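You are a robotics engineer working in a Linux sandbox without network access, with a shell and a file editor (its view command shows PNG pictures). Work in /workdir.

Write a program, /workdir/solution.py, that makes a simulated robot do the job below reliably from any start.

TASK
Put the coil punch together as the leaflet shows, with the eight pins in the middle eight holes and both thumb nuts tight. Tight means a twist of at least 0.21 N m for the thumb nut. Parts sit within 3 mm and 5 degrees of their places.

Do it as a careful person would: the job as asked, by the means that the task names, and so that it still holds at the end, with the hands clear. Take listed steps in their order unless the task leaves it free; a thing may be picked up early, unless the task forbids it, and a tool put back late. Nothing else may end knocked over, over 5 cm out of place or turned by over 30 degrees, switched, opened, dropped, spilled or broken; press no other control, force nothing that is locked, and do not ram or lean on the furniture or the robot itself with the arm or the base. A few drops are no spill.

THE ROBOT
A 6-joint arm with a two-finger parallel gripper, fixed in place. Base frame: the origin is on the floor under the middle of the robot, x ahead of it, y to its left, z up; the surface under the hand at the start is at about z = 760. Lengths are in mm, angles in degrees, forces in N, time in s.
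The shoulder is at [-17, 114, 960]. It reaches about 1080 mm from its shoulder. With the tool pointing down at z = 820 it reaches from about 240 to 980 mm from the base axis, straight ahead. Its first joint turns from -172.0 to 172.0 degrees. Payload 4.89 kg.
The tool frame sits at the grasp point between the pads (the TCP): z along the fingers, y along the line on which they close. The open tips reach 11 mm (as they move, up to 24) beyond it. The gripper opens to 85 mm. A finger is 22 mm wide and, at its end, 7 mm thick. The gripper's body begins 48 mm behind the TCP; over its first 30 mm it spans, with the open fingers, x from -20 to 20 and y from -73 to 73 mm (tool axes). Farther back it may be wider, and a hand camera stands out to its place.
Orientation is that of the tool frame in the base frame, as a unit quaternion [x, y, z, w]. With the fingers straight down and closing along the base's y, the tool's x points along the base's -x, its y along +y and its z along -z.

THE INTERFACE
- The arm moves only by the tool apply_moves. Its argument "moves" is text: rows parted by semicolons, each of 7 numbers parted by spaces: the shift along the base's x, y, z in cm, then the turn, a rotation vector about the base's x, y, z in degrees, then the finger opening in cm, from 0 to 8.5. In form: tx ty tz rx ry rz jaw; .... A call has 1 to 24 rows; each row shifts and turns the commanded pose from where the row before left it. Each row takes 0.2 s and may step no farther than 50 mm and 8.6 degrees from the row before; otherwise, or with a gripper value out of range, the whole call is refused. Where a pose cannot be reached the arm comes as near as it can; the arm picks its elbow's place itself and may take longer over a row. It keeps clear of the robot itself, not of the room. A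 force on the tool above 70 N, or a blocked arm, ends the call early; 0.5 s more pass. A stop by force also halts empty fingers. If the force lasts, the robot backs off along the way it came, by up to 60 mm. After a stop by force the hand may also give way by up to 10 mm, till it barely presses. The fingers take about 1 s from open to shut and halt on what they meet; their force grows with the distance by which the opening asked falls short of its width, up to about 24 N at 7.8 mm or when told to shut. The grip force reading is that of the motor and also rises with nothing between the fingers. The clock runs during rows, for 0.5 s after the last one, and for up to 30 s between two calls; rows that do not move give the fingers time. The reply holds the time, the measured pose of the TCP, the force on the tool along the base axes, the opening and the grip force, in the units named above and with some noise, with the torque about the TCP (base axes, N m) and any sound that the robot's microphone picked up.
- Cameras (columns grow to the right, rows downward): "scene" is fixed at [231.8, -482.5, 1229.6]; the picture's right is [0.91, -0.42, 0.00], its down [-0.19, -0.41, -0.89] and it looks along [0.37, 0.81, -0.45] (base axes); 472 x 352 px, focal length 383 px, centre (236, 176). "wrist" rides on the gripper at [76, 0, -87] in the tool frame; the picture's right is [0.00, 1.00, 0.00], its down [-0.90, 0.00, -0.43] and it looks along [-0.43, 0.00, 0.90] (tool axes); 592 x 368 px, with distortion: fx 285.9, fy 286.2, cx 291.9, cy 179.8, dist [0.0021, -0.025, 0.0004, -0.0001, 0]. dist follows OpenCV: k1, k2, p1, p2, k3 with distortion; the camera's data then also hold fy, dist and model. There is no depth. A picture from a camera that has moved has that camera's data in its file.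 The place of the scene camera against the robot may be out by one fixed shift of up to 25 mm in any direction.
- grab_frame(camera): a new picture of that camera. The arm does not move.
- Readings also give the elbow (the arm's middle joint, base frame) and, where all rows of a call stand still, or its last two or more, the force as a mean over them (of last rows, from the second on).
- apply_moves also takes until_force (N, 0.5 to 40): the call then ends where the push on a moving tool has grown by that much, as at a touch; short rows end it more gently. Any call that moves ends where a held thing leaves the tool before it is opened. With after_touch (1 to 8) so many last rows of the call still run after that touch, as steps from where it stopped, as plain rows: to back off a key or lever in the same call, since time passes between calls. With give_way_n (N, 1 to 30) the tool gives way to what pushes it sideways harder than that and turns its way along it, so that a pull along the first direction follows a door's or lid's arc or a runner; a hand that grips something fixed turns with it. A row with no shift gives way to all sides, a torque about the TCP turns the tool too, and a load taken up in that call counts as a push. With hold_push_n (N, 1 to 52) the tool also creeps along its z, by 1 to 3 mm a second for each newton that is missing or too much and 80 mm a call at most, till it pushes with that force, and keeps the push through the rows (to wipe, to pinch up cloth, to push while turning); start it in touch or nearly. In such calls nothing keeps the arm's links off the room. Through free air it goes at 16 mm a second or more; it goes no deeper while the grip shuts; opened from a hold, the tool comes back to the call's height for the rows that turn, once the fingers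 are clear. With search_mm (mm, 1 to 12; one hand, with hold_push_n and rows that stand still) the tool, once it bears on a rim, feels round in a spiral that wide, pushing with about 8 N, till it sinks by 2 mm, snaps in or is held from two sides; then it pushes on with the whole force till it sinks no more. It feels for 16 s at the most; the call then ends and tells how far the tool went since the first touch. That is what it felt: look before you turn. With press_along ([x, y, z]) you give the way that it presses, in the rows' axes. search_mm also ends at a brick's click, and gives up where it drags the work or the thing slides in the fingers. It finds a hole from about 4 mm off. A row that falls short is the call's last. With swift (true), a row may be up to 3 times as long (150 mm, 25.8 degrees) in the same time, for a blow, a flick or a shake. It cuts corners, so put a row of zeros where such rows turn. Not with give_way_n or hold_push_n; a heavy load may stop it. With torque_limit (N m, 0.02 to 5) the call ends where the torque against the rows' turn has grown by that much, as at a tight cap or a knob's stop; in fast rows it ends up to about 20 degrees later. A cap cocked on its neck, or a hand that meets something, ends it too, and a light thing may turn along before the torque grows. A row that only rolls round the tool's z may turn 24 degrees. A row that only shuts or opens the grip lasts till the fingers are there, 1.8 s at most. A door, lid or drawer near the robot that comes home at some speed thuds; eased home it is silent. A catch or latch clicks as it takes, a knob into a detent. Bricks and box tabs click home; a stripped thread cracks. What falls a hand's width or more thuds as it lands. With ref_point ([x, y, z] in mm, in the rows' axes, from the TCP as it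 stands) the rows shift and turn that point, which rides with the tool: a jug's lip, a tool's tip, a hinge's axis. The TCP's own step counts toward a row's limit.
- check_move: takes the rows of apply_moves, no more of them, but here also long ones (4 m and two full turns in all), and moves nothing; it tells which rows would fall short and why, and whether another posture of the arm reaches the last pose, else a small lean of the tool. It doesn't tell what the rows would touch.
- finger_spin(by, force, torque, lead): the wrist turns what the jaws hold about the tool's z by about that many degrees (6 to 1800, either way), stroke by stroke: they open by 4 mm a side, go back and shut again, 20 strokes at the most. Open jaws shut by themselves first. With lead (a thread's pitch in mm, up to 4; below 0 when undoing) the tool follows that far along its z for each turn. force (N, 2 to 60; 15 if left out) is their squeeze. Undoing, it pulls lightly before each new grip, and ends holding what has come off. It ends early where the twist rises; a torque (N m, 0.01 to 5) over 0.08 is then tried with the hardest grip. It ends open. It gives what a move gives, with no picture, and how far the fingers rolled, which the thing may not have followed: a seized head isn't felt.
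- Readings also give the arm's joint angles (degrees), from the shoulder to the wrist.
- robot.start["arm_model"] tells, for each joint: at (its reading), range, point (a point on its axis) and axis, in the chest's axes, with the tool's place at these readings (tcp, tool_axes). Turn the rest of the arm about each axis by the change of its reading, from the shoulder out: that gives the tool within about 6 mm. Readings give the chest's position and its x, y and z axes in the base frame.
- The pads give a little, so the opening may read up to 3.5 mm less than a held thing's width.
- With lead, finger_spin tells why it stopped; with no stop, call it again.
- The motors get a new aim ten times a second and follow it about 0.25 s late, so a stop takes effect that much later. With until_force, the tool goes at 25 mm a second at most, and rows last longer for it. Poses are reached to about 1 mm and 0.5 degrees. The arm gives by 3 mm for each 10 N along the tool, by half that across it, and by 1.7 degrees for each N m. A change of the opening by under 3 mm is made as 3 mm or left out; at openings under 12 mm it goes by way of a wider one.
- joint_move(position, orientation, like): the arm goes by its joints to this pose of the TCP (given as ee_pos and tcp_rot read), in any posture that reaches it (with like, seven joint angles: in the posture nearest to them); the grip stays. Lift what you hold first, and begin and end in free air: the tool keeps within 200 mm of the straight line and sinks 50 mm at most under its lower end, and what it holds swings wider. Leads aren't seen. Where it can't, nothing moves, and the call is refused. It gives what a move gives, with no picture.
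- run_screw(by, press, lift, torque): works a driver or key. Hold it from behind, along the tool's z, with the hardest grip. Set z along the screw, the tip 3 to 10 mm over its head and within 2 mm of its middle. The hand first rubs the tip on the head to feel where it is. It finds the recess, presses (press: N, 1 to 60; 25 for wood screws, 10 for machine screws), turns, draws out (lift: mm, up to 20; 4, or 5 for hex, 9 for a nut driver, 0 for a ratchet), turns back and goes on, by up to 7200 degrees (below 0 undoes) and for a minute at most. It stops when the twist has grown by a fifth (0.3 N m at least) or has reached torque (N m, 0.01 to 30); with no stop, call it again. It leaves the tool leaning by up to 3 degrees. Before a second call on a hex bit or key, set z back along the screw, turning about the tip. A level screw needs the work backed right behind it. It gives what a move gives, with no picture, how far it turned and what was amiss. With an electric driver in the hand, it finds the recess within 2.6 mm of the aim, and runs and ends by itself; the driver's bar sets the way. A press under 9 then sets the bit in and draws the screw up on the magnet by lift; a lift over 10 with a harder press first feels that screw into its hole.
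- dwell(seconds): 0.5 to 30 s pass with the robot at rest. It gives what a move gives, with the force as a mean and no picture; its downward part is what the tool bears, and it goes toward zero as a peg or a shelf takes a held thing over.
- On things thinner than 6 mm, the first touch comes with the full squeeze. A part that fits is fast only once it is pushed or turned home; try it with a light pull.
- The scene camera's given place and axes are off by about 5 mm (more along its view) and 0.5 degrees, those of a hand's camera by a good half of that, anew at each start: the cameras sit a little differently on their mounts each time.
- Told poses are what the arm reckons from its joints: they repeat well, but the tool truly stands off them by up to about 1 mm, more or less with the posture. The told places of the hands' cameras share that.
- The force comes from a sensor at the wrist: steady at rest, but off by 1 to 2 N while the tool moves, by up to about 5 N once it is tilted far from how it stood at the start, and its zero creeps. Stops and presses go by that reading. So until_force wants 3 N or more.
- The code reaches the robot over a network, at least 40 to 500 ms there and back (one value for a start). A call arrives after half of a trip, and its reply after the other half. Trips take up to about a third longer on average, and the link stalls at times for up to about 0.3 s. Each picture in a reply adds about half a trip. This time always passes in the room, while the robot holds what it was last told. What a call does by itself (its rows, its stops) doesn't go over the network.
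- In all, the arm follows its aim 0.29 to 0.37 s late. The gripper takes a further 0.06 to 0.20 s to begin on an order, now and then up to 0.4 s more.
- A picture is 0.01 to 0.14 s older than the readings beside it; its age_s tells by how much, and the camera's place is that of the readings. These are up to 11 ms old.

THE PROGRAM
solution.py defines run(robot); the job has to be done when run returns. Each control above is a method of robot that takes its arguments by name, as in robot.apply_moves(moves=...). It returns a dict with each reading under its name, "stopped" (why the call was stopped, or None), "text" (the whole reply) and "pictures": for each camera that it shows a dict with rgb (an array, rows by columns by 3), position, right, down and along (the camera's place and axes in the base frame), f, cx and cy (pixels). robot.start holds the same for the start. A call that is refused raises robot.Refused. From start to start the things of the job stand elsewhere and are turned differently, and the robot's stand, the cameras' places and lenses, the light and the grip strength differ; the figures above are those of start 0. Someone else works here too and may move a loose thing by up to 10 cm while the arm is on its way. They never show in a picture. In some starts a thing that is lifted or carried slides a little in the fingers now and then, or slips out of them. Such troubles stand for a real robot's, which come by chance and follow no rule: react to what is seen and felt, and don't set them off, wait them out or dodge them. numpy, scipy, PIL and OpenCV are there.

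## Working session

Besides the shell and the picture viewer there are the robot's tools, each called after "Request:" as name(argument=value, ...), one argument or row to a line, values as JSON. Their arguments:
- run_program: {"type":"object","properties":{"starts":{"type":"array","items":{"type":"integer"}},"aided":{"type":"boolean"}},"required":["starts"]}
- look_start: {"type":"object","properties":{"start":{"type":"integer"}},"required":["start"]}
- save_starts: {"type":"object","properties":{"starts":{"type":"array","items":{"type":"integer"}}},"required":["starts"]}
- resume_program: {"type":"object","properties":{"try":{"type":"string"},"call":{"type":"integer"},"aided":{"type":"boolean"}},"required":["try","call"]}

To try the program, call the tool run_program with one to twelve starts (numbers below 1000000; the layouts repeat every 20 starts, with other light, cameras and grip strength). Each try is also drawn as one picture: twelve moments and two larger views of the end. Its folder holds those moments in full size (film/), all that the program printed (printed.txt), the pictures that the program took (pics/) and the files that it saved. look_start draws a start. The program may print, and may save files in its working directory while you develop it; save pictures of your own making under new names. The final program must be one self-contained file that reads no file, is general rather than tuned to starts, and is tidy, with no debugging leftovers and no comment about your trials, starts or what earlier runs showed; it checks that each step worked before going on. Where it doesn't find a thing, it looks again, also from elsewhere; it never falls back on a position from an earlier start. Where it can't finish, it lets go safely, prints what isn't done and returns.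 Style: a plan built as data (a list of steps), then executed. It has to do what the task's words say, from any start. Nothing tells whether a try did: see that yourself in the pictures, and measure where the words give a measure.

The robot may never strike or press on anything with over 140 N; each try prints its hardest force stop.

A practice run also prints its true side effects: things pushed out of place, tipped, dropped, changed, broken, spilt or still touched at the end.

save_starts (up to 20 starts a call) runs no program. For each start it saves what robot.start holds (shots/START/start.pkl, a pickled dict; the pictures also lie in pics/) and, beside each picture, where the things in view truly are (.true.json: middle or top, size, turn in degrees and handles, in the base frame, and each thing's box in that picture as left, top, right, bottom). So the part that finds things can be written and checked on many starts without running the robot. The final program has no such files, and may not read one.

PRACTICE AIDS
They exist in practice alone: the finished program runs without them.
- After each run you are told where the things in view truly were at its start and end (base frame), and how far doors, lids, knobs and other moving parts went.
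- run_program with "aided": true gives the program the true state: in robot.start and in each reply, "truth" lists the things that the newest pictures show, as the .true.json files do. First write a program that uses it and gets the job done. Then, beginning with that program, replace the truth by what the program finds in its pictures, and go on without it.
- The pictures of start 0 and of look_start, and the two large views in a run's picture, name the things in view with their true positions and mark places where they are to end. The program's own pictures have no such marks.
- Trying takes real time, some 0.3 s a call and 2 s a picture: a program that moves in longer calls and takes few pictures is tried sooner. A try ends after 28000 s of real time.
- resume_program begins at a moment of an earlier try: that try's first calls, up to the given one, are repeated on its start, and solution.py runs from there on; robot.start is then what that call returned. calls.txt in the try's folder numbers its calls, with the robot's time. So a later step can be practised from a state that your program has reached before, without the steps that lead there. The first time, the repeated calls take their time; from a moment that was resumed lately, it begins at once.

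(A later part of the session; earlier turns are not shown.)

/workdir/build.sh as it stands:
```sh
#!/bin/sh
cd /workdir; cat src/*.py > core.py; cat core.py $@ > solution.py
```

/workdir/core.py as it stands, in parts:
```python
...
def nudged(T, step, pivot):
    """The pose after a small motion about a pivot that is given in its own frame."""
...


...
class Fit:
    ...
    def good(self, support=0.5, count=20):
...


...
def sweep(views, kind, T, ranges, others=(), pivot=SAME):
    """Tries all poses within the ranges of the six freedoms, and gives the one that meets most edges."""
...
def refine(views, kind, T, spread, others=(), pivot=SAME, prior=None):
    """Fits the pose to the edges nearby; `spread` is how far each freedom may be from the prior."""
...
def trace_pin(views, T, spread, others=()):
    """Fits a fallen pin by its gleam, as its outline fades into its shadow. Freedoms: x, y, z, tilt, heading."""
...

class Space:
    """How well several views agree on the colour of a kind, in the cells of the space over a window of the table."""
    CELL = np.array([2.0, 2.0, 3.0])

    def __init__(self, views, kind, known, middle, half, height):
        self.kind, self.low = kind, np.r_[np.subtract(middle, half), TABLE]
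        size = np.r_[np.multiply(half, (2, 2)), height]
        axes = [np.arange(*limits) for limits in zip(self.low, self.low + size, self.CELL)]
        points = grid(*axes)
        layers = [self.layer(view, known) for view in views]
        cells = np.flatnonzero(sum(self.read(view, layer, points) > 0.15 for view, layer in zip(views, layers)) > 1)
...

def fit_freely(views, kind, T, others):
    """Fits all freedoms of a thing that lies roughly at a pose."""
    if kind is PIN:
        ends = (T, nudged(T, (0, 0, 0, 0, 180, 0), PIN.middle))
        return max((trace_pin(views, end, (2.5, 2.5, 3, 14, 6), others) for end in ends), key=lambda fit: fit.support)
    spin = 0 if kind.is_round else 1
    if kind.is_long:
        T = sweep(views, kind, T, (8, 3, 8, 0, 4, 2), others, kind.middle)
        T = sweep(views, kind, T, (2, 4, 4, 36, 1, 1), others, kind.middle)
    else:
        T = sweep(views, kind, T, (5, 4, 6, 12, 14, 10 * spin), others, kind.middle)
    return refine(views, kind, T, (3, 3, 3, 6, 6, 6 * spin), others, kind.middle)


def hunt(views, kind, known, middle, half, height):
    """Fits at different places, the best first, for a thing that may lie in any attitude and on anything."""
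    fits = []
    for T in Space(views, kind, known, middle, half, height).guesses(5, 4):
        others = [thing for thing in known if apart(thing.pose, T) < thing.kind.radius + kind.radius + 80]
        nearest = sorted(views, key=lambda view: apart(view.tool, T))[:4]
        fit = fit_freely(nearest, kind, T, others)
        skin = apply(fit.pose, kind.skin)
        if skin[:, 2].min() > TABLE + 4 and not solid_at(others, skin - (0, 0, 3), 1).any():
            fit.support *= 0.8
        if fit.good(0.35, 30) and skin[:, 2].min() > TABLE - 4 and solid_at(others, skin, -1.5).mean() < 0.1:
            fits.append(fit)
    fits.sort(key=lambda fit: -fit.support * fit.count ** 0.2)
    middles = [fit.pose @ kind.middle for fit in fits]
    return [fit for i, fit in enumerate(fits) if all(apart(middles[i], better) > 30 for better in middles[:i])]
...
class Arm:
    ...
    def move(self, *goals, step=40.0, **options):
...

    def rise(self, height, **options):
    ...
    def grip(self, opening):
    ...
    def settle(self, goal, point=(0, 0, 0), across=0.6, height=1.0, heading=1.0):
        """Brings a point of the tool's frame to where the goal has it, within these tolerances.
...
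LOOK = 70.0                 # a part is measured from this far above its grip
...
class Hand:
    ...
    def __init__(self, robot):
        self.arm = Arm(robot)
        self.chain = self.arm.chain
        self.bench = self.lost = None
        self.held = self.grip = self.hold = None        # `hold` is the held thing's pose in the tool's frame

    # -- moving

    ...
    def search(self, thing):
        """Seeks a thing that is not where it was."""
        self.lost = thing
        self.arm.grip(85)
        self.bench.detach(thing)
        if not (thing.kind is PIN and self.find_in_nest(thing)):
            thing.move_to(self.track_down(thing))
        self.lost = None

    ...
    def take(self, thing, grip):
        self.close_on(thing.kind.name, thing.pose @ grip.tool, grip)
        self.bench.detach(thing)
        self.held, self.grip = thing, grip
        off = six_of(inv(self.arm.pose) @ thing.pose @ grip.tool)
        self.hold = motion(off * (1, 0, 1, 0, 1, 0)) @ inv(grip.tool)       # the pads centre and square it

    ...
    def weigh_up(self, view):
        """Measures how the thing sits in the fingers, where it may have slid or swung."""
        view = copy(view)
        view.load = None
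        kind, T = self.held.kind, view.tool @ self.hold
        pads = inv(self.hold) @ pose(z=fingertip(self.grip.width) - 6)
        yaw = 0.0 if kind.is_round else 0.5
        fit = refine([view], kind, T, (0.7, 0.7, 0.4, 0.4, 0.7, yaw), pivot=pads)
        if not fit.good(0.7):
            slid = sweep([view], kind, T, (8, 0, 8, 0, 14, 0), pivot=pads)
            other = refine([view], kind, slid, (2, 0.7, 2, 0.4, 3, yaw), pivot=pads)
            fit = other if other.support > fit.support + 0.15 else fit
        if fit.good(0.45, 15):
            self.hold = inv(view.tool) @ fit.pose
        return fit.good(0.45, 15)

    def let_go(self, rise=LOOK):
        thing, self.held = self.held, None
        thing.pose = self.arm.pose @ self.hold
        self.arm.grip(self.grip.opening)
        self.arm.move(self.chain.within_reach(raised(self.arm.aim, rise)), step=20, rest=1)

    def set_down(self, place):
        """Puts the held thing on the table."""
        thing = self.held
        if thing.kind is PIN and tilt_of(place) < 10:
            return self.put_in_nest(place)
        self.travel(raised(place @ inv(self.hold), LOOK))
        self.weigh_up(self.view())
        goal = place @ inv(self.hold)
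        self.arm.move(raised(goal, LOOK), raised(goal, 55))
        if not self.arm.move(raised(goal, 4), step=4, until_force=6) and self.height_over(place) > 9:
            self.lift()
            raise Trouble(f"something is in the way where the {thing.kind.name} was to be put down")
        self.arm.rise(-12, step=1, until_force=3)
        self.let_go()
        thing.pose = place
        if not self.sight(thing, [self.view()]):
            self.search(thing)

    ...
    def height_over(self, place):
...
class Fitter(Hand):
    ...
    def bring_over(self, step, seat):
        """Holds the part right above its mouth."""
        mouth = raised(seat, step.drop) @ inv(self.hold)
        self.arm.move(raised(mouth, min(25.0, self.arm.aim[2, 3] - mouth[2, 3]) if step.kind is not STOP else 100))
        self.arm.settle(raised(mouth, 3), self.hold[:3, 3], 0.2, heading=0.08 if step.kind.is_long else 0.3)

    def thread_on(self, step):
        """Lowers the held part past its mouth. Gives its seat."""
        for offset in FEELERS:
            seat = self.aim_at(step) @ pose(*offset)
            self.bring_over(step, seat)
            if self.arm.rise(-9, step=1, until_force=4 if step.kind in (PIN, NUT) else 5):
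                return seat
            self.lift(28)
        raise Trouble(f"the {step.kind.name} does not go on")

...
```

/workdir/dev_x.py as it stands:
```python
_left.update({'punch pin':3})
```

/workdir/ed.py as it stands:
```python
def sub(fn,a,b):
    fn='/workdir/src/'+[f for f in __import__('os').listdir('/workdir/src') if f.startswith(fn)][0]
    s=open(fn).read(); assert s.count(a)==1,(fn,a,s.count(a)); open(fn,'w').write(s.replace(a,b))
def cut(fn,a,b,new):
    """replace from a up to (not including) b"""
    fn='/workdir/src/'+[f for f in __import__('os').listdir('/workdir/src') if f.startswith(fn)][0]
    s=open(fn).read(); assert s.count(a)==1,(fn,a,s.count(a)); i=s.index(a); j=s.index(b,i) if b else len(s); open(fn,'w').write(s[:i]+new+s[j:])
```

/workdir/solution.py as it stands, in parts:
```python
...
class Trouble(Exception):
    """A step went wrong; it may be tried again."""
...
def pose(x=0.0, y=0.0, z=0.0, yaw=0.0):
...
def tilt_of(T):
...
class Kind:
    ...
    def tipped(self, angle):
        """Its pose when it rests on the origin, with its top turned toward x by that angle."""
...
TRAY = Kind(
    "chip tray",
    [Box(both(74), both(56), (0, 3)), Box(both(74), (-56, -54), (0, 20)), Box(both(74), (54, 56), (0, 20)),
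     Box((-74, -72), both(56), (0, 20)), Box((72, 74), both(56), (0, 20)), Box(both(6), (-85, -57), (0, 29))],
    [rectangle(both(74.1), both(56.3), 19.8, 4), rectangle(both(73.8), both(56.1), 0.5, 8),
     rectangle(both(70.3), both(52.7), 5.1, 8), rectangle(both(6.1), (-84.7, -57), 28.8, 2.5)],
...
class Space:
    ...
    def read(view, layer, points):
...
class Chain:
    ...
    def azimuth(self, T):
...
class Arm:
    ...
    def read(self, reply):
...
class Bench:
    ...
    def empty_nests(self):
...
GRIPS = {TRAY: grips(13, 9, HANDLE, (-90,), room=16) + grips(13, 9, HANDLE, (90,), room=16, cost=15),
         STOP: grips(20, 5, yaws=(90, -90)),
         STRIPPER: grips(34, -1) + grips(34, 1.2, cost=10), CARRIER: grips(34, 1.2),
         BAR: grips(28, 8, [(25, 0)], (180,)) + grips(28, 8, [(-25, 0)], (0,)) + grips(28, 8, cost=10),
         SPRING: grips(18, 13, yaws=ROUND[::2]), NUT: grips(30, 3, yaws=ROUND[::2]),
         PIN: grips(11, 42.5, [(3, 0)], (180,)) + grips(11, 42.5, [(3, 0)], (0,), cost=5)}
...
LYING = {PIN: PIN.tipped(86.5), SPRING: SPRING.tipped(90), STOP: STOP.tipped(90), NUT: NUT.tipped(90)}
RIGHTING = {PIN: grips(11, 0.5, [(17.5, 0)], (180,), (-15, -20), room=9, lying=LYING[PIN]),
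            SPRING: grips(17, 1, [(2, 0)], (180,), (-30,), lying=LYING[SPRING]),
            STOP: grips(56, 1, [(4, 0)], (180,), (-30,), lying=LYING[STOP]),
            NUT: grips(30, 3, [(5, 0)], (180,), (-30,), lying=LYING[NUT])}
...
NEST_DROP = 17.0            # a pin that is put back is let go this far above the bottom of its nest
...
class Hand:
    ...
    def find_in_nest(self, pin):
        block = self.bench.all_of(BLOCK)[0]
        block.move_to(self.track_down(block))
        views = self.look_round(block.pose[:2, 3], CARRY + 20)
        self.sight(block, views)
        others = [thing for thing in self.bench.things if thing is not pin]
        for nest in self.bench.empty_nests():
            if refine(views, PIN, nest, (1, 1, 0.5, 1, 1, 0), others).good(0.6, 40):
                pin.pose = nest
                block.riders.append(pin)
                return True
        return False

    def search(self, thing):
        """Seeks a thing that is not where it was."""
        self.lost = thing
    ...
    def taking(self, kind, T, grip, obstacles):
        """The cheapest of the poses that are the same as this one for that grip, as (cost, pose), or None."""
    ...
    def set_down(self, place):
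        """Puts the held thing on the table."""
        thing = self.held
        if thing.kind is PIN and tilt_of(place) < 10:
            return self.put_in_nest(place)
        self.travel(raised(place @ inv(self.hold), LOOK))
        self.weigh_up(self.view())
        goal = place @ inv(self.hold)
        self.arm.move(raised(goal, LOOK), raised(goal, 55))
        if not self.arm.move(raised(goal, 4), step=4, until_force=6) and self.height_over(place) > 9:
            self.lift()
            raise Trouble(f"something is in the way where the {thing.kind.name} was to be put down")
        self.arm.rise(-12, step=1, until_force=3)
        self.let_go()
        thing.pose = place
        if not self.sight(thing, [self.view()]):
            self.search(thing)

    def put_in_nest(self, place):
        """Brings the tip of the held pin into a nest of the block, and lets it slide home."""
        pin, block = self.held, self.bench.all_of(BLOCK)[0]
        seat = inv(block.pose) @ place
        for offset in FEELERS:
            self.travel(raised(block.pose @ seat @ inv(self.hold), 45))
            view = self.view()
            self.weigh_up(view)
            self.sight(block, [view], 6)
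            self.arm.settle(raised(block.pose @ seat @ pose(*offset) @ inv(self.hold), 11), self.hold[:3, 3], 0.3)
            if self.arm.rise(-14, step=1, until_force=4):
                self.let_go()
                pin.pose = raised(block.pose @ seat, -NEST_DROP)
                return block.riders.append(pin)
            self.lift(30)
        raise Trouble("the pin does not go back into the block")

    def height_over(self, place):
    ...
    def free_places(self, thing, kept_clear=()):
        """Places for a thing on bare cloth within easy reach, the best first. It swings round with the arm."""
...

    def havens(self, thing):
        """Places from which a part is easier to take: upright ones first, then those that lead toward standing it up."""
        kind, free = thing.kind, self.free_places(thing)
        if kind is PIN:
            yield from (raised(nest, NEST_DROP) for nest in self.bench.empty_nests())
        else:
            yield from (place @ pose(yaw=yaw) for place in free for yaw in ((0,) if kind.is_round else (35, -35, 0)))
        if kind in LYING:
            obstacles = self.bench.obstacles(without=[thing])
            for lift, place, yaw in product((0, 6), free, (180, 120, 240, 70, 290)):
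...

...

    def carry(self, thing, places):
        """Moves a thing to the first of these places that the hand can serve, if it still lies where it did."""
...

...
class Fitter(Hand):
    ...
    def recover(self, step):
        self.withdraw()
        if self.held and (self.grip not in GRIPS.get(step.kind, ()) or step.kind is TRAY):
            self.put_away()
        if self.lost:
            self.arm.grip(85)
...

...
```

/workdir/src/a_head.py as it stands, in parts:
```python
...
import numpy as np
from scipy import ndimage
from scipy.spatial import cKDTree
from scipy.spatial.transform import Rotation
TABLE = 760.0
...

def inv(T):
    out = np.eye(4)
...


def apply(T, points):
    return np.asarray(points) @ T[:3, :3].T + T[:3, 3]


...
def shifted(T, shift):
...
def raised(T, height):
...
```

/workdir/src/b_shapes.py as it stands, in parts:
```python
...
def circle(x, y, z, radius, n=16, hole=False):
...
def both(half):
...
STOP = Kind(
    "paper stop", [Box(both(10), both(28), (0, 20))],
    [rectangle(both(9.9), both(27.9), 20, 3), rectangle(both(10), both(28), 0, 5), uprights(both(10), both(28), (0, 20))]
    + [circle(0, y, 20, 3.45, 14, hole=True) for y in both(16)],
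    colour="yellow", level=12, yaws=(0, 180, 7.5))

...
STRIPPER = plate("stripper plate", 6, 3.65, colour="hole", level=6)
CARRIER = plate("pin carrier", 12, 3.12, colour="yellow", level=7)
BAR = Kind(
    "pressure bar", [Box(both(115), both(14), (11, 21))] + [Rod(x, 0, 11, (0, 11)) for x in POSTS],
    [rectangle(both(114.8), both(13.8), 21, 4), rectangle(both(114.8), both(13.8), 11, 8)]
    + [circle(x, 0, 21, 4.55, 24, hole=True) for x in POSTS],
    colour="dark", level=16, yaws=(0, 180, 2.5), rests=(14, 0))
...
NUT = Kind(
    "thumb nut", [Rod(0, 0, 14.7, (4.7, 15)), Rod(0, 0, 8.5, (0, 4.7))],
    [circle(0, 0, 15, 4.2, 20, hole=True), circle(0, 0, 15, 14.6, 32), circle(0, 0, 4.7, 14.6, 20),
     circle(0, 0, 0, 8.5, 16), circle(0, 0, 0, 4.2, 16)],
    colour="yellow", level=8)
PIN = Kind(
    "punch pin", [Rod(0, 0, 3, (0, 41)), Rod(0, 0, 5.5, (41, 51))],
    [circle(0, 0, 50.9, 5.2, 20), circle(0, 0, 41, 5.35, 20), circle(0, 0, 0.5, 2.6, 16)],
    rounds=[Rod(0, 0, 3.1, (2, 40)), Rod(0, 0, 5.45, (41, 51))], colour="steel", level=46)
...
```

```bash
cd /workdir && python - <<'E'
from ed import *
cut('a','def inv(T):','def apply(','')
sub('a','from scipy import ndimage\n','from numpy.linalg import inv\nfrom scipy import ndimage\n')
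cut('g','        if not fit.good(0.7):\n            slid','        if fit.good(0.45, 15):','''        for down, margin in ((0, 0.13), (8, 0.25 if kind.is_round else 0.13)):
            if not fit.good(0.7):
                slid = sweep([view], kind, T, (9, 0, down, 0, 18, 0), pivot=pads)
                other = refine([view], kind, slid, (1, 0.7, 0.6 + down / 8, 0.4, 2, yaw), pivot=pads)
                if other.support > fit.support + margin:
                    fit, self.doubt = other, 6
''')
sub('g','''        self.held, self.grip = thing, grip
''','''        self.held, self.grip, self.doubt = thing, grip, 0
''')
sub('g','''        self.held = self.grip = self.hold = None        # `hold` is the held thing's pose in the tool's frame
''','''        self.held = self.grip = self.hold = None        # `hold` is the held thing's pose in the tool's frame
        self.doubt = 0                                  # how far it may hang lower than that
''')
sub('g','''        self.lost = thing
        self.arm.grip(85)
''','''        self.lost = thing
        if not self.held:
            self.arm.grip(85)
''')
sub('g','''    def let_go(self, rise=LOOK):''','''    def touched_at(self, level):
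        """The held thing's underside bears on that level. That tells its distance, which the camera judges least well."""
        ray = apply(self.arm.pose @ self.hold, (0, 0, 0)) - (self.arm.pose @ self.arm.mount)[:3, 3]
        miss = level - 0.4 - (self.arm.pose @ self.hold)[2, 3]
        if self.held.kind.is_round and 1.5 < abs(miss) < 12:
            self.hold = inv(self.arm.pose) @ shifted(self.arm.pose @ self.hold, ray * miss / ray[2])

    def let_go(self, rise=LOOK):''')
sub('h','''        self.arm.settle(raised(mouth, 3), self.hold[:3, 3], 0.2, heading=0.08 if step.kind.is_long else 0.3)''',
'''        self.arm.settle(raised(mouth, 3 + self.doubt), self.hold[:3, 3], 0.2, heading=0.08 if step.kind.is_long else 0.3)''')
sub('h','''            if self.arm.rise(-9, step=1, until_force=4 if step.kind in (PIN, NUT) else 5):
                return seat
''','''            if self.arm.rise(-9 - self.doubt, step=1, until_force=4 if step.kind in (PIN, NUT) else 5):
                return seat
            self.touched_at(TABLE + step.mouth)
''')
sub('g','''        self.arm.rise(-12, step=1, until_force=3)
        self.let_go()
''','''        self.arm.rise(-12 - self.doubt, step=1, until_force=3)
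        self.let_go()
''')
sub('g','''        if not self.arm.move(raised(goal, 4), step=4, until_force=6) and self.height_over(place) > 9:''',
'''        if not self.arm.move(raised(goal, 4), step=4, until_force=6) and self.height_over(place) > 9 + self.doubt:''')
E
grep -n "inv" src/a_head.py | head -3; ./build.sh; OMP_NUM_THREADS=1 python t_h.py 036
```

```text
14:from numpy.linalg import inv
59:    return T @ pivot @ motion(step) @ inv(pivot)
89:    return float(np.linalg.norm(rotvec(inv(A) @ B)))
036_start54 7 punch pin 3 v 4.7s TRUE {(800.0, -27.0, 765.0): (86, -3.0)} 
     [800. -26. 766.] t75 y91 0.80/188 | [863.  24. 838.] t162 y36 0.56/130
036_start54 10 punch pin 3 v 2.2s TRUE {(800.0, -27.0, 765.0): (86, -3.0)} 
     [800. -26. 766.] t85 y90 0.79/162
036_start54 25 punch pin 3 v 4.4s TRUE {(718.0, 55.0, 765.0): (86, -74.0)} 
     [718.  56. 764.] t80 y13 0.80/188 | [792.  51. 819.] t163 y143 0.54/168
036_start54 28 punch pin 3 v 3.3s TRUE {(718.0, 55.0, 765.0): (86, -74.0)} 
     [719.  56. 767.] t85 y12 0.84/192
036_start54 43 punch pin 3 v 4.3s TRUE {(772.0, -70.0, 791.0): (90, 140.0)} 
     [772. -68. 792.] t84 y50 0.83/138 | [791.  58. 816.] t139 y-87 0.46/174
036_start54 46 punch pin 3 v 2.8s TRUE {(772.0, -70.0, 791.0): (90, 140.0)} 
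     [774. -68. 792.] t89 y49 0.80/168
```

```bash
cd /workdir && python - <<'E'
from ed import *
sub('g','''        if thing.kind is PIN and tilt_of(place) < 10:
            return self.put_in_nest(place)
''','''        if thing.kind is PIN and place[2, 3] > TABLE + NEST_DROP:
            return self.put_in_nest(place) or self.put_away(nests=False)
''')
sub('g','''                return block.riders.append(pin)
            self.lift(30)
        raise Trouble("the pin does not go back into the block")
''','''                block.riders.append(pin)
                return True
            self.touched_at(TABLE + 28)
            self.lift(30)
        return False
''')
sub('g','''        """Brings the tip of the held pin into a nest of the block, and lets it slide home."""''','''        """Brings the tip of the held pin into a nest of the block, and lets it slide home. Tells whether it did."""''')
cut('g','    def havens(self, thing):','    def carry(self','''    def havens(self, thing, nests=True):
        """Places from which a part is easier to take: upright ones first, then those that lead to standing it up."""
        kind, free = thing.kind, self.free_places(thing)
        if kind is not PIN:
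            yield from (place @ pose(yaw=yaw) for place in free for yaw in ((0,) if kind.is_round else (35, -35, 0)))
        elif nests:
            yield from (raised(nest, NEST_DROP) for nest in self.bench.empty_nests())
        if kind in LYING:
            obstacles = self.bench.obstacles(without=[thing])
            for lift, place, yaw in product((0, 6), free, (180, 120, 240, 70, 290)):
                T = pose(*place[:3, 3], self.chain.azimuth(place) + yaw) @ LYING[kind]
                if self.taking(kind, T, RIGHTING[kind][0], obstacles):
                    yield raised(T, lift)
            yield from (place @ kind.tipped(180) if kind is NUT else place for place in free)

    def put_away(self, nests=True):
        """Puts whatever the fingers hold on a free place."""
        thing = self.held
        thing.pose = self.arm.pose @ self.hold
        obstacles = self.bench.obstacles(without=[thing])
        for place in self.havens(thing, nests):
            put = self.taking(thing.kind, place, self.grip, obstacles)
            if put:
                return self.set_down(put[1])
        raise Trouble(f"there is no place for the {thing.kind.name}")

''')
sub('h','''        if self.held and (self.grip not in GRIPS.get(step.kind, ()) or step.kind is TRAY):
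            self.put_away()
''','''        if self.held and (self.grip not in GRIPS.get(step.kind, ()) or step.kind is TRAY or self.tries % 2 == 0):
            self.put_away()
''')
sub('h','''            self.arm.grip(85)
            near_seat''','''            if not self.held:
                self.arm.grip(85)
            near_seat''')
E
echo "_left.update({'chip tray':1,'paper stop':1,'stripper plate':1,'die spring':2,'pin carrier':1}); PLAN[7:]=[]" > dev_x.py; ./build.sh dev_log.py dev_chaos.py dev_x.py && python -c "import ast;ast.parse(open('solution.py').read())"
```

```text
(no output)
```

Request:
run_program(
  starts=[41,42,46,48],
  aided=true,
)

```text
start 41: the program ran to its end; ended at 1025 s after 513 calls; force stops 0; side effects: none; picture: runs/037_start41/film.png
truly, at the start (base frame, mm): punch base middle [700.0, 161.0, 823.0], turned -90.0 degrees; chip tray middle [1010.0, -80.0, 775.0], turned 37.0 degrees; paper stop middle [484.0, -203.0, 770.0], turned -69.0 degrees; stripper plate middle [598.0, 491.0, 777.0], turned -80.0 degrees; pin carrier middle [662.0, 503.0, 780.0], turned -80.0 degrees; pressure bar middle [814.0, 421.0, 770.0], turned 85.0 degrees; punch pin middle [715.0, -25.0, 790.0], turned -85.0 degrees; punch pin middle [718.0, -55.0, 790.0], turned -85.0 degrees; punch pin middle [721.0, -85.0, 790.0], turned -85.0 degrees; punch pin middle [724.0, -115.0, 790.0], turned -85.0 degrees; punch pin middle [751.0, -22.0, 790.0], turned -85.0 degrees; punch pin middle [754.0, -52.0, 790.0], turned -85.0 degrees; punch pin middle [757.0, -82.0, 790.0], turned -85.0 degrees; punch pin middle [759.0, -111.0, 790.0], turned -85.0 degrees; die spring middle [595.0, 200.0, 772.0], turned -130.0 degrees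; die spring middle [538.0, 204.0, 772.0], turned -106.0 degrees
truly, at the end (base frame, mm): punch base middle [700.0, 161.0, 823.0], turned -90.0 degrees; chip tray middle [673.0, 162.0, 783.0], turned -91.0 degrees; paper stop middle [668.0, 223.0, 810.0], turned 90.0 degrees; stripper plate middle [725.0, 160.0, 806.0], turned -90.0 degrees; pin carrier middle [725.0, 160.0, 840.0], turned -91.0 degrees; pressure bar middle [814.0, 421.0, 770.0], turned 85.0 degrees; punch pin middle [715.0, -25.0, 790.0], turned -85.0 degrees; punch pin middle [718.0, -55.0, 790.0], turned -85.0 degrees; punch pin middle [721.0, -85.0, 790.0], turned -85.0 degrees; punch pin middle [724.0, -115.0, 790.0], turned -85.0 degrees; punch pin middle [753.0, -53.0, 790.0], turned -87.0 degrees; punch pin middle [757.0, -82.0, 790.0], turned -85.0 degrees; punch pin middle [759.0, -111.0, 790.0], turned -85.0 degrees; die spring middle [723.0, 62.0, 821.0], turned -137.0 degrees; thumb nut middle [640.0, -8.0, 767.0], turned -120.0 degrees; thumb nut middle [586.0, -82.0, 767.0], turned -79.0 degrees
chip tray into the slot: the chip tray has slipped out of the fingers
paper stop on the dowels: the paper stop has slipped out of the fingers
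stripper plate on the posts: the stripper plate has slipped out of the fingers
spring 1 on its post: the die spring has slipped out of the fingers
spring 1 on its post: the die spring has slipped out of the fingers
pin carrier on the springs: the pin carrier has slipped out of the fingers
The coil punch is put together.

start 42: the program ran to its end; ended at 1104 s after 754 calls; force stops 0; side effects: die stop is still touched; picture: runs/037_start42/film.png
truly, at the start (base frame, mm): punch base middle [728.0, 342.0, 823.0], turned -94.0 degrees; chip tray middle [846.0, 74.0, 775.0], turned -166.0 degrees; paper stop middle [493.0, -7.0, 770.0], turned -27.0 degrees; stripper plate middle [603.0, 684.0, 777.0], turned -122.0 degrees; pin carrier middle [658.0, 650.0, 780.0], turned -122.0 degrees; pressure bar middle [713.0, 616.0, 784.0], turned -122.0 degrees; punch pin middle [655.0, 146.0, 790.0], turned -89.0 degrees; punch pin middle [656.0, 116.0, 790.0], turned -89.0 degrees; punch pin middle [656.0, 86.0, 790.0], turned -89.0 degrees; punch pin middle [656.0, 56.0, 790.0], turned -89.0 degrees; punch pin middle [691.0, 146.0, 790.0], turned -89.0 degrees; punch pin middle [692.0, 116.0, 790.0], turned -89.0 degrees; punch pin middle [692.0, 86.0, 790.0], turned -89.0 degrees; punch pin middle [692.0, 56.0, 790.0], turned -89.0 degrees; die spring middle [568.0, 464.0, 772.0], turned 25.0 degrees; die spring middle [598.0, 379.0, 772.0], turned 83.0 degrees
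truly, at the end (base frame, mm): punch base middle [728.0, 342.0, 823.0], turned -94.0 degrees; chip tray middle [701.0, 344.0, 783.0], turned -94.0 degrees; paper stop middle [699.0, 407.0, 852.0], turned 49.0 degrees; stripper plate middle [603.0, 684.0, 777.0], turned -122.0 degrees; pin carrier middle [658.0, 650.0, 780.0], turned -122.0 degrees; pressure bar middle [713.0, 616.0, 784.0], turned -122.0 degrees; punch pin middle [655.0, 146.0, 790.0], turned -89.0 degrees; punch pin middle [656.0, 116.0, 790.0], turned -89.0 degrees; punch pin middle [656.0, 86.0, 790.0], turned -89.0 degrees; punch pin middle [656.0, 56.0, 790.0], turned -89.0 degrees; punch pin middle [691.0, 146.0, 790.0], turned -89.0 degrees; punch pin middle [692.0, 116.0, 790.0], turned -89.0 degrees; punch pin middle [692.0, 86.0, 790.0], turned -89.0 degrees; punch pin middle [692.0, 56.0, 790.0], turned -89.0 degrees; die spring middle [568.0, 464.0, 772.0], turned 25.0 degrees; die spring middle [460.0, 443.0, 772.0], turned 101.0 degrees
chip tray into the slot: the chip tray has slipped out of the fingers
paper stop on the dowels: the paper stop has slipped out of the fingers
paper stop on the dowels: the paper stop does not go on
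paper stop on the dowels: the paper stop does not go on
paper stop on the dowels: the paper stop does not go on
paper stop on the dowels: the paper stop does not go on
paper stop on the dowels: the paper stop does not go on
Not done: paper stop on the dowels; stripper plate on the posts; spring 1 on its post; spring 2 on its post; pin carrier on the springs

start 46: the program ran to its end; ended at 1167 s after 687 calls; force stops 0; side effects: die stop is still touched; picture: runs/037_start46/film.png
truly, at the start (base frame, mm): punch base middle [721.0, 270.0, 823.0], turned -85.0 degrees; chip tray middle [1043.0, 63.0, 775.0], turned 10.0 degrees; paper stop middle [665.0, -159.0, 770.0], turned 94.0 degrees; stripper plate middle [623.0, 588.0, 777.0], turned -91.0 degrees; pin carrier middle [688.0, 587.0, 780.0], turned -91.0 degrees; pressure bar middle [753.0, 587.0, 784.0], turned -91.0 degrees; punch pin middle [836.0, 129.0, 790.0], turned -92.0 degrees; punch pin middle [834.0, 99.0, 790.0], turned -92.0 degrees; punch pin middle [833.0, 69.0, 790.0], turned -92.0 degrees; punch pin middle [832.0, 39.0, 790.0], turned -92.0 degrees; punch pin middle [872.0, 128.0, 790.0], turned -92.0 degrees; punch pin middle [870.0, 98.0, 790.0], turned -92.0 degrees; punch pin middle [869.0, 68.0, 790.0], turned -92.0 degrees; punch pin middle [868.0, 38.0, 790.0], turned -92.0 degrees; die spring middle [886.0, -66.0, 772.0], turned 131.0 degrees; die spring middle [871.0, 361.0, 772.0], turned -127.0 degrees
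truly, at the end (base frame, mm): punch base middle [721.0, 270.0, 823.0], turned -85.0 degrees; chip tray middle [695.0, 269.0, 783.0], turned -85.0 degrees; paper stop middle [682.0, 329.0, 852.0], turned 8.0 degrees; stripper plate middle [623.0, 588.0, 777.0], turned -91.0 degrees; pin carrier middle [688.0, 587.0, 780.0], turned -91.0 degrees; pressure bar middle [753.0, 587.0, 784.0], turned -91.0 degrees; punch pin middle [836.0, 129.0, 790.0], turned -92.0 degrees; punch pin middle [834.0, 99.0, 790.0], turned -92.0 degrees; punch pin middle [833.0, 69.0, 790.0], turned -92.0 degrees; punch pin middle [832.0, 39.0, 790.0], turned -92.0 degrees; punch pin middle [871.0, 127.0, 790.0], turned -92.0 degrees; punch pin middle [870.0, 98.0, 790.0], turned -92.0 degrees; punch pin middle [869.0, 68.0, 790.0], turned -92.0 degrees; punch pin middle [868.0, 38.0, 790.0], turned -92.0 degrees; die spring middle [886.0, -66.0, 772.0], turned 131.0 degrees; die spring middle [871.0, 361.0, 772.0], turned -127.0 degrees
chip tray into the slot: the chip tray has slipped out of the fingers
paper stop on the dowels: the paper stop has slipped out of the fingers
paper stop on the dowels: the paper stop does not go on
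paper stop on the dowels: the paper stop has slipped out of the fingers
paper stop on the dowels: the paper stop does not go on
paper stop on the dowels: the paper stop does not go on
paper stop on the dowels: the paper stop does not go on
Not done: paper stop on the dowels; stripper plate on the posts; spring 1 on its post; spring 2 on its post; pin carrier on the springs

start 48: the program ran to its end; ended at 1099 s after 505 calls; force stops 0; side effects: none; picture: runs/037_start48/film.png
truly, at the start (base frame, mm): punch base middle [732.0, 236.0, 823.0], turned -91.0 degrees; chip tray middle [850.0, -36.0, 775.0], turned -113.0 degrees; paper stop middle [587.0, 122.0, 770.0], turned -33.0 degrees; stripper plate middle [632.0, 549.0, 777.0], turned -91.0 degrees; pin carrier middle [697.0, 549.0, 780.0], turned -91.0 degrees; pressure bar middle [817.0, 510.0, 770.0], turned -89.0 degrees; punch pin middle [685.0, 65.0, 790.0], turned -96.0 degrees; punch pin middle [682.0, 35.0, 790.0], turned -96.0 degrees; punch pin middle [678.0, 5.0, 790.0], turned -96.0 degrees; punch pin middle [675.0, -24.0, 790.0], turned -96.0 degrees; punch pin middle [721.0, 61.0, 790.0], turned -96.0 degrees; punch pin middle [717.0, 31.0, 790.0], turned -96.0 degrees; punch pin middle [714.0, 1.0, 790.0], turned -96.0 degrees; punch pin middle [711.0, -28.0, 790.0], turned -96.0 degrees; die spring middle [572.0, 340.0, 772.0], turned -166.0 degrees; die spring middle [627.0, -73.0, 772.0], turned -139.0 degrees
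truly, at the end (base frame, mm): punch base middle [732.0, 236.0, 823.0], turned -91.0 degrees; chip tray middle [706.0, 237.0, 783.0], turned -91.0 degrees; paper stop middle [701.0, 299.0, 810.0], turned -91.0 degrees; stripper plate middle [757.0, 235.0, 806.0], turned -91.0 degrees; pin carrier middle [757.0, 236.0, 840.0], turned -91.0 degrees; pressure bar middle [817.0, 510.0, 770.0], turned -89.0 degrees; punch pin middle [685.0, 65.0, 790.0], turned -96.0 degrees; punch pin middle [682.0, 35.0, 790.0], turned -96.0 degrees; punch pin middle [678.0, 5.0, 790.0], turned -96.0 degrees; punch pin middle [675.0, -24.0, 790.0], turned -96.0 degrees; punch pin middle [717.0, 31.0, 790.0], turned -96.0 degrees; punch pin middle [714.0, 1.0, 790.0], turned -96.0 degrees; punch pin middle [711.0, -28.0, 790.0], turned -96.0 degrees; die spring middle [755.0, 137.0, 821.0], turned -169.0 degrees; thumb nut middle [487.0, -17.0, 767.0], turned -105.0 degrees; thumb nut middle [662.0, -260.0, 767.0], turned 128.0 degrees
chip tray into the slot: the chip tray has slipped out of the fingers
paper stop on the dowels: the paper stop has slipped out of the fingers
stripper plate on the posts: the stripper plate has slipped out of the fingers
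spring 1 on its post: the die spring has slipped out of the fingers
spring 1 on its post: the die spring has slipped out of the fingers
pin carrier on the springs: the pin carrier has slipped out of the fingers
The coil punch is put together.
```

```bash
cd /workdir && OMP_NUM_THREADS=1 python t_h.py 037 | cut -c1-170; for s in 42 46; do ./lg 037_start$s | grep -A22 "DROP paper" | grep -v "settle\|check"| cut -c1-150; done
```

```text
037_start41 22 chip tray 3 v 17.1s TRUE {(826.0, -7.0, 795.0): (16, -29.0)} 
     [832.   3. 792.] t16 y-30 0.74/694
037_start41 25 chip tray 3 v 13.0s TRUE {(826.0, -7.0, 795.0): (16, -29.0)} 
     [832.   4. 793.] t16 y-30 0.68/692
037_start41 35 paper stop 3 v 4.4s TRUE {(571.0, -159.0, 770.0): (180, 80.0)} 
     [ 570. -159.  769.] t92 y79 0.71/214 | [ 581. -116.  822.] t99 y-103 0.37/156
037_start41 38 paper stop 3 v 5.1s TRUE {(571.0, -159.0, 770.0): (180, 80.0)} 
     [ 571. -159.  770.] t1 y79 0.91/319
037_start41 45 stripper plate 3 v 17.5s TRUE {(651.0, 225.0, 823.0): (0, -89.0)} 
     [652. 225. 821.] t1 y-89 0.66/713
037_start41 48 stripper plate 3 v 9.8s TRUE {(651.0, 225.0, 823.0): (0, -89.0)} 
     [651. 224. 822.] t0 y-89 0.78/720 | [650. 275. 823.] t1 y91 0.58/654
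037_start41 55 die spring 3 v 2.3s TRUE {(694.0, 186.0, 812.0): (0, -82.0)} 
     [696. 186. 814.] t7 y100 0.64/217
037_start41 58 die spring 3 v 1.5s TRUE {(694.0, 186.0, 812.0): (0, -82.0)} 
     [695. 186. 813.] t1 y20 0.83/216
037_start41 62 die spring 3 v 2.2s TRUE {(698.0, 185.0, 812.0): (0, -2.0)} 
     [699. 180. 811.] t38 y-79 0.56/209
037_start41 65 die spring 3 v 2.0s TRUE {(698.0, 185.0, 812.0): (0, -2.0)} 
     [698. 185. 813.] t0 y20 0.75/214
037_start41 77 pin carrier 3 v 18.8s TRUE {(664.0, 362.0, 792.0): (11, -83.0)} 
     [665. 361. 791.] t10 y-84 0.81/709 | [661. 399. 785.] t9 y96 0.62/665
037_start41 80 pin carrier 3 v 21.2s TRUE {(664.0, 362.0, 792.0): (11, -83.0)} 
     [664. 361. 792.] t11 y-84 0.80/743
037_start42 19 chip tray 3 v 17.4s TRUE {(847.0, 91.0, 775.0): (0, -168.0)} 
     [851.  76. 771.] t0 y-167 0.81/693
037_start42 22 chip tray 3 v 15.1s TRUE {(847.0, 91.0, 775.0): (0, -168.0)} 
     [851.  77. 774.] t0 y-168 0.91/658
037_start42 32 paper stop 3 v 7.1s TRUE {(502.0, 34.0, 770.0): (90, -20.0)} 
     [502.  33. 768.] t3 y69 0.69/339
037_start42 35 paper stop 3 v 5.4s TRUE {(502.0, 34.0, 770.0): (90, -20.0)} 
     [501.  33. 770.] t0 y69 0.69/321
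037_start46 16 chip tray 3 v 18.3s TRUE {(882.0, 170.0, 810.0): (32, -41.0)} 
     [891. 179. 801.] t33 y-40 0.83/641
037_start46 19 chip tray 3 v 15.2s TRUE {(882.0, 170.0, 810.0): (32, -41.0)} 
     [891. 177. 799.] t31 y-40 0.53/670
037_start46 29 paper stop 3 v 5.5s TRUE {(655.0, 100.0, 770.0): (90, 101.0)} 
     [655. 100. 770.] t1 y-79 0.62/323
037_start46 32 paper stop 3 v 4.9s TRUE {(655.0, 100.0, 770.0): (90, 101.0)} 
     [655. 100. 769.] t1 y101 0.73/321
037_start46 44 paper stop 3 v 6.2s TRUE {(496.0, 394.0, 770.0): (90, 103.0)} 
     [496. 393. 770.] t0 y13 0.67/336
037_start46 47 paper stop 3 v 4.0s TRUE {(496.0, 394.0, 770.0): (90, 103.0)} 
     [496. 394. 769.] t1 y-167 0.56/321
037_start46 50 paper stop 20 v 25.8s TRUE {(496.0, 394.0, 770.0): (90, 103.0)} 
     [497. 394. 769.] t2 y14 0.63/428
037_start46 70 paper stop 3 v 4.5s TRUE {(496.0, 394.0, 770.0): (90, 103.0)} 
     [496. 394. 769.] t0 y-167 0.60/321
037_start48 19 chip tray 3 v 17.7s TRUE {(570.0, 242.0, 775.0): (0, -86.0)} 
     [585. 242. 773.] t1 y-85 0.76/723
037_start48 22 chip tray 3 v 13.7s TRUE {(570.0, 242.0, 775.0): (0, -86.0)} 
     [584. 242. 774.] t1 y-86 0.82/702
037_start48 32 paper stop 3 v 6.4s TRUE {(681.0, 276.0, 810.0): (0, -44.0)} 
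     [681. 274. 810.] t2 y-44 0.92/294
037_start48 35 paper stop 3 v 4.0s TRUE {(681.0, 276.0, 810.0): (0, -44.0)} 
     [681. 274. 810.] t0 y136 0.98/288
037_start48 42 stripper plate 3 v 19.1s TRUE {(702.0, 211.0, 814.0): (6, -91.0)} 
     [702. 209. 814.] t6 y-91 0.73/759 | [702. 260. 820.] t6 y89 0.49/743
037_start48 45 stripper plate 3 v 8.8s TRUE {(702.0, 211.0, 814.0): (6, -91.0)} 
     [702. 210. 814.] t6 y-91 0.95/716 | [703. 260. 820.] t6 y89 0.72/650 | [702. 172. 810.] t6 y89 0.63/723
037_start48 52 die spring 3 v 2.6s TRUE {(678.0, 279.0, 808.0): (90, -105.0)} 
     [678. 277. 808.] t96 y163 0.80/208
037_start48 55 die spring 3 v 1.3s TRUE {(678.0, 279.0, 808.0): (90, -105.0)} 
     [678. 278. 808.] t88 y-15 0.71/204
037_start48 65 die spring 3 v 3.4s TRUE {(572.0, 391.0, 772.0): (180, -100.0)} 
     [572. 388. 773.] t1 y20 0.87/194
037_start48 68 die spring 3 v 1.7s TRUE {(572.0, 391.0, 772.0): (180, -100.0)} 
     [572. 390. 772.] t0 y40 0.72/217
037_start48 78 pin carrier 3 v 20.1s TRUE {(703.0, 219.0, 818.0): (6, -90.0)} 
     [704. 218. 818.] t6 y-90 0.92/738
037_start48 81 pin carrier 3 v 17.8s TRUE {(703.0, 219.0, 818.0): (6, -90.0)} 
     [703. 218. 818.] t6 y-90 0.74/707 | [704. 155. 811.] t6 y90 0.48/693
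[155] DROP paper stop 2 15 [531.9 57.2 939.8]
[155] TROUBLE the paper stop has slipped out of the fingers
[166] HUNT paper stop [32, 33, 34] [502. 33. 768.] t3 y69 0.69/339
[176] HUNT paper stop [35, 36, 37] [501. 33. 770.] t0 y69 0.69/321
[176] == 2 paper stop on the dowels t=328 cpu=75
[180] fit measure paper stop [38] d [0.52 -0.5 -0.39 -0. 0. -0.16] at [501.8 32.9 759.6] -111.36 sup 0.67/100
[180] take paper stop w 20 tilt 0 tool tilt 0
[183] move 11 {6} OK z 32.5 F [-0.1 -0.1 -0.1] M [0.03 -0.03 0.03] w 31.7
[184] move 4 {4} OK z 28.6 F [0.1 0.1 -0.4] M [0. 0.01 0.] w 31.7
[186] move 6 {25} OK z 58.8 F [0.2 0.1 -1.3] M [-0.02 0.02 0.01] w 20.0
[190] fit weigh_up paper stop [39] d [-0.15 -0.44 0.28 -0.03 -0.44 -0.33] at [701.4 350.1 910.4] -93.22 sup 0.53/68
[190] fit weigh_up paper stop [39] d [-0.29 -0.44 0.44 -0.03 -0.61 -0.34] at [701.5 350.1 910.3] -93.21 sup 0.51/68
[190] fit weigh_up paper stop [39] d [0.87 -0.41 -1.17 -0.04 1.17 -0.38] at [701.8 350.1 909.9] -93.17 sup 0.49/69
[190] fit measure punch base [39] d [0.5 0.16 -0.03 0. -0. 0.08] at [728.2 341.9 760.] -93.56 sup 0.98/280
[198] move 9 {5} STOP row 8: F z 82.8 F [-0.3 0.3 0.2] M [-0.03 -0.03 -0.01] w 20.0
[199] move 6 {25} OK z 111.1 F [-0.1 -0.1 -1.9] M [0.02 0. -0.02] w 20.0
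[202] fit weigh_up paper stop [40] d [-0.17 0.04 0.21 -0.07 -0.17 -0.05] at [704.5 350.4 910.] -93.75 sup 0.49/68
[202] fit weigh_up paper stop [40] d [-0.24 0.05 0.3 -0.06 -0.24 -0.05] at [704.6 350.4 909.9] -93.75 sup 0.49/68
[202] fit weigh_up paper stop [40] d [-0.27 0.02 0.34 -0.05 -0.26 0.02] at [704.6 350.3 909.9] -93.82 sup 0.49/69
[202] fit measure punch base [40] d [-0.35 -0.28 0.14 0. 0. -0.08] at [727.8 341.6 760.2] -93.64 sup 0.99/282
[139] DROP paper stop 9 15 [690.5 196.9 939.4]
[139] TROUBLE the paper stop has slipped out of the fingers
[150] HUNT paper stop [29, 30, 31] [655. 100. 770.] t1 y-79 0.62/323
[160] HUNT paper stop [32, 33, 34] [655. 100. 769.] t1 y101 0.73/321
[160] == 2 paper stop on the dowels t=326 cpu=68
[164] fit measure paper stop [35] d [0.3 -0.22 -0.34 0. 0. -0.1] at [654.5 100.2 759.7] -78.77 sup 0.71/98
[164] take paper stop w 20 tilt 0 tool tilt 0
[169] move 11 {6} OK z 32.5 F [-0.2 0.8 -0.1] M [-0.11 -0.04 0.02] w 31.6
[170] move 4 {4} OK z 28.4 F [0. -0.1 0.] M [0.01 0. 0.01] w 31.6
[172] move 6 {25} OK z 58.3 F [0.5 0.6 -0.9] M [-0.09 0.07 -0.02] w 20.1
[176] fit weigh_up paper stop [36] d [0.03 0.12 0.33 -0.07 -0.35 -0.09] at [693. 276. 909.5] -84.52 sup 0.49/70
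[176] fit weigh_up paper stop [36] d [-0.35 0.12 0.78 -0.06 1.04 -0.08] at [693.5 276. 909.1] -84.53 sup 0.44/70
[176] fit weigh_up paper stop [36] d [-0.23 0.11 0.55 -0.01 0.58 -0.06] at [694.1 276.1 908.4] -84.56 sup 0.49/71
[176] fit measure punch base [36] d [0.16 -0.12 -0.04 0. -0. -0.01] at [720.7 270. 760.] -84.83 sup 0.94/278
[198] move 9 {5} STOP row 8: F z 82.2 F [0.3 0.1 0.3] M [-0.01 0.01 0.01] w 20.1
[199] move 6 {25} OK z 110.1 F [-0.5 -0.1 -0.9] M [0.02 -0.06 -0.02] w 20.1
[202] fit weigh_up paper stop [37] d [-0.23 0.02 0.28 -0.08 -0.31 -0.08] at [695. 275.4 910.4] -84.78 sup 0.48/69
[202] fit weigh_up paper stop [37] d [0.04 0.02 0.72 -0.08 1.05 -0.08] at [695.5 275.4 910.] -84.78 sup 0.52/69
[202] fit weigh_up paper stop [37] d [0.33 0.03 -0.59 -0.05 0.82 -0.09] at [695.9 275.5 909.5] -84.78 sup 0.49/71
[202] fit measure punch base [37] d [-0.24 0. 0.08 0. -0. 0.12] at [720.5 270. 760.] -84.71 sup 0.96/281
```

```bash
cd /workdir && python - <<'E'
from ed import *
sub('b','''    + [circle(0, y, 20, 3.45, 14, hole=True) for y in both(16)],''','''    + [circle(0, y, 20, 3.45, 14, hole=True) for y in both(16)]
    + [circle(0, y, 0, 3.45, 14, hole=True) * [1, 1, 1, -1, -1, 1, 1] for y in both(16)],''')
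cut('d2','def fit_freely(','def hunt(','''def fit_freely(views, kind, T, others):
    """Fits all freedoms of a thing that lies roughly at a pose, or in another attitude that looks much the same."""
    spin = 0 if kind.is_round else 1
    if kind.is_long:
        T = sweep(views, kind, T, (8, 3, 8, 0, 4, 2), others, kind.middle)
        T = sweep(views, kind, T, (2, 4, 4, 36, 1, 1), others, kind.middle)
    elif kind is not PIN:
        T = sweep(views, kind, T, (5, 4, 6, 12, 14, 10 * spin), others, kind.middle)
    alike = [T] + [nudged(T, (0, 0, 0, *swap), kind.middle) for swap in SWAPS.get(kind, ())]
    fits = [trace_pin(views, T, (2.5, 2.5, 3, 14, 6), others) if kind is PIN
            else refine(views, kind, T, (3, 3, 3, 6, 6, 6 * spin), others, kind.middle) for T in alike]
    return max(fits, key=lambda fit: fit.support)


''')
sub('d2','''

class Space:''','''
SWAPS = {PIN: [(0, 180, 0)], NUT: [(0, 180, 0)], STOP: [(0, 90, 0)], STRIPPER: [(0, 0, 180)],
         CARRIER: [(0, 0, 180)], BAR: [(180, 0, 0)]}


class Space:''')
E
./build.sh; OMP_NUM_THREADS=1 python t_h.py 037_start42:32,35 037_start46:29,32,44,47,70 037_start41:35,38 037_start48:32,35 | cut -c1-170
```

```text
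037_start42 32 paper stop 3 v 8.1s TRUE {(502.0, 34.0, 770.0): (90, -20.0)} 
     [502.  34. 768.] t93 y-111 0.80/365
037_start42 35 paper stop 3 v 5.9s TRUE {(502.0, 34.0, 770.0): (90, -20.0)} 
     [501.  33. 770.] t90 y-111 0.91/311
037_start46 29 paper stop 3 v 6.5s TRUE {(655.0, 100.0, 770.0): (90, 101.0)} 
     [655. 100. 771.] t90 y101 0.68/332
037_start46 32 paper stop 3 v 5.8s TRUE {(655.0, 100.0, 770.0): (90, 101.0)} 
     [655. 100. 769.] t90 y101 0.90/331
037_start46 44 paper stop 3 v 9.3s TRUE {(496.0, 394.0, 770.0): (90, 103.0)} 
     [496. 393. 770.] t90 y-167 0.70/355
037_start46 47 paper stop 3 v 6.1s TRUE {(496.0, 394.0, 770.0): (90, 103.0)} 
     [496. 394. 769.] t90 y-167 0.68/312
037_start46 70 paper stop 3 v 5.7s TRUE {(496.0, 394.0, 770.0): (90, 103.0)} 
     [496. 394. 769.] t90 y13 0.69/304
037_start41 35 paper stop 3 v 5.2s TRUE {(571.0, -159.0, 770.0): (180, 80.0)} 
     [ 570. -159.  769.] t178 y79 0.95/195
037_start41 38 paper stop 3 v 5.0s TRUE {(571.0, -159.0, 770.0): (180, 80.0)} 
     [ 571. -159.  770.] t1 y79 0.91/319
037_start48 32 paper stop 3 v 6.6s TRUE {(681.0, 276.0, 810.0): (0, -44.0)} 
     [681. 274. 810.] t2 y-44 0.92/294
037_start48 35 paper stop 3 v 6.2s TRUE {(681.0, 276.0, 810.0): (0, -44.0)} 
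     [681. 274. 810.] t0 y136 0.98/288
```

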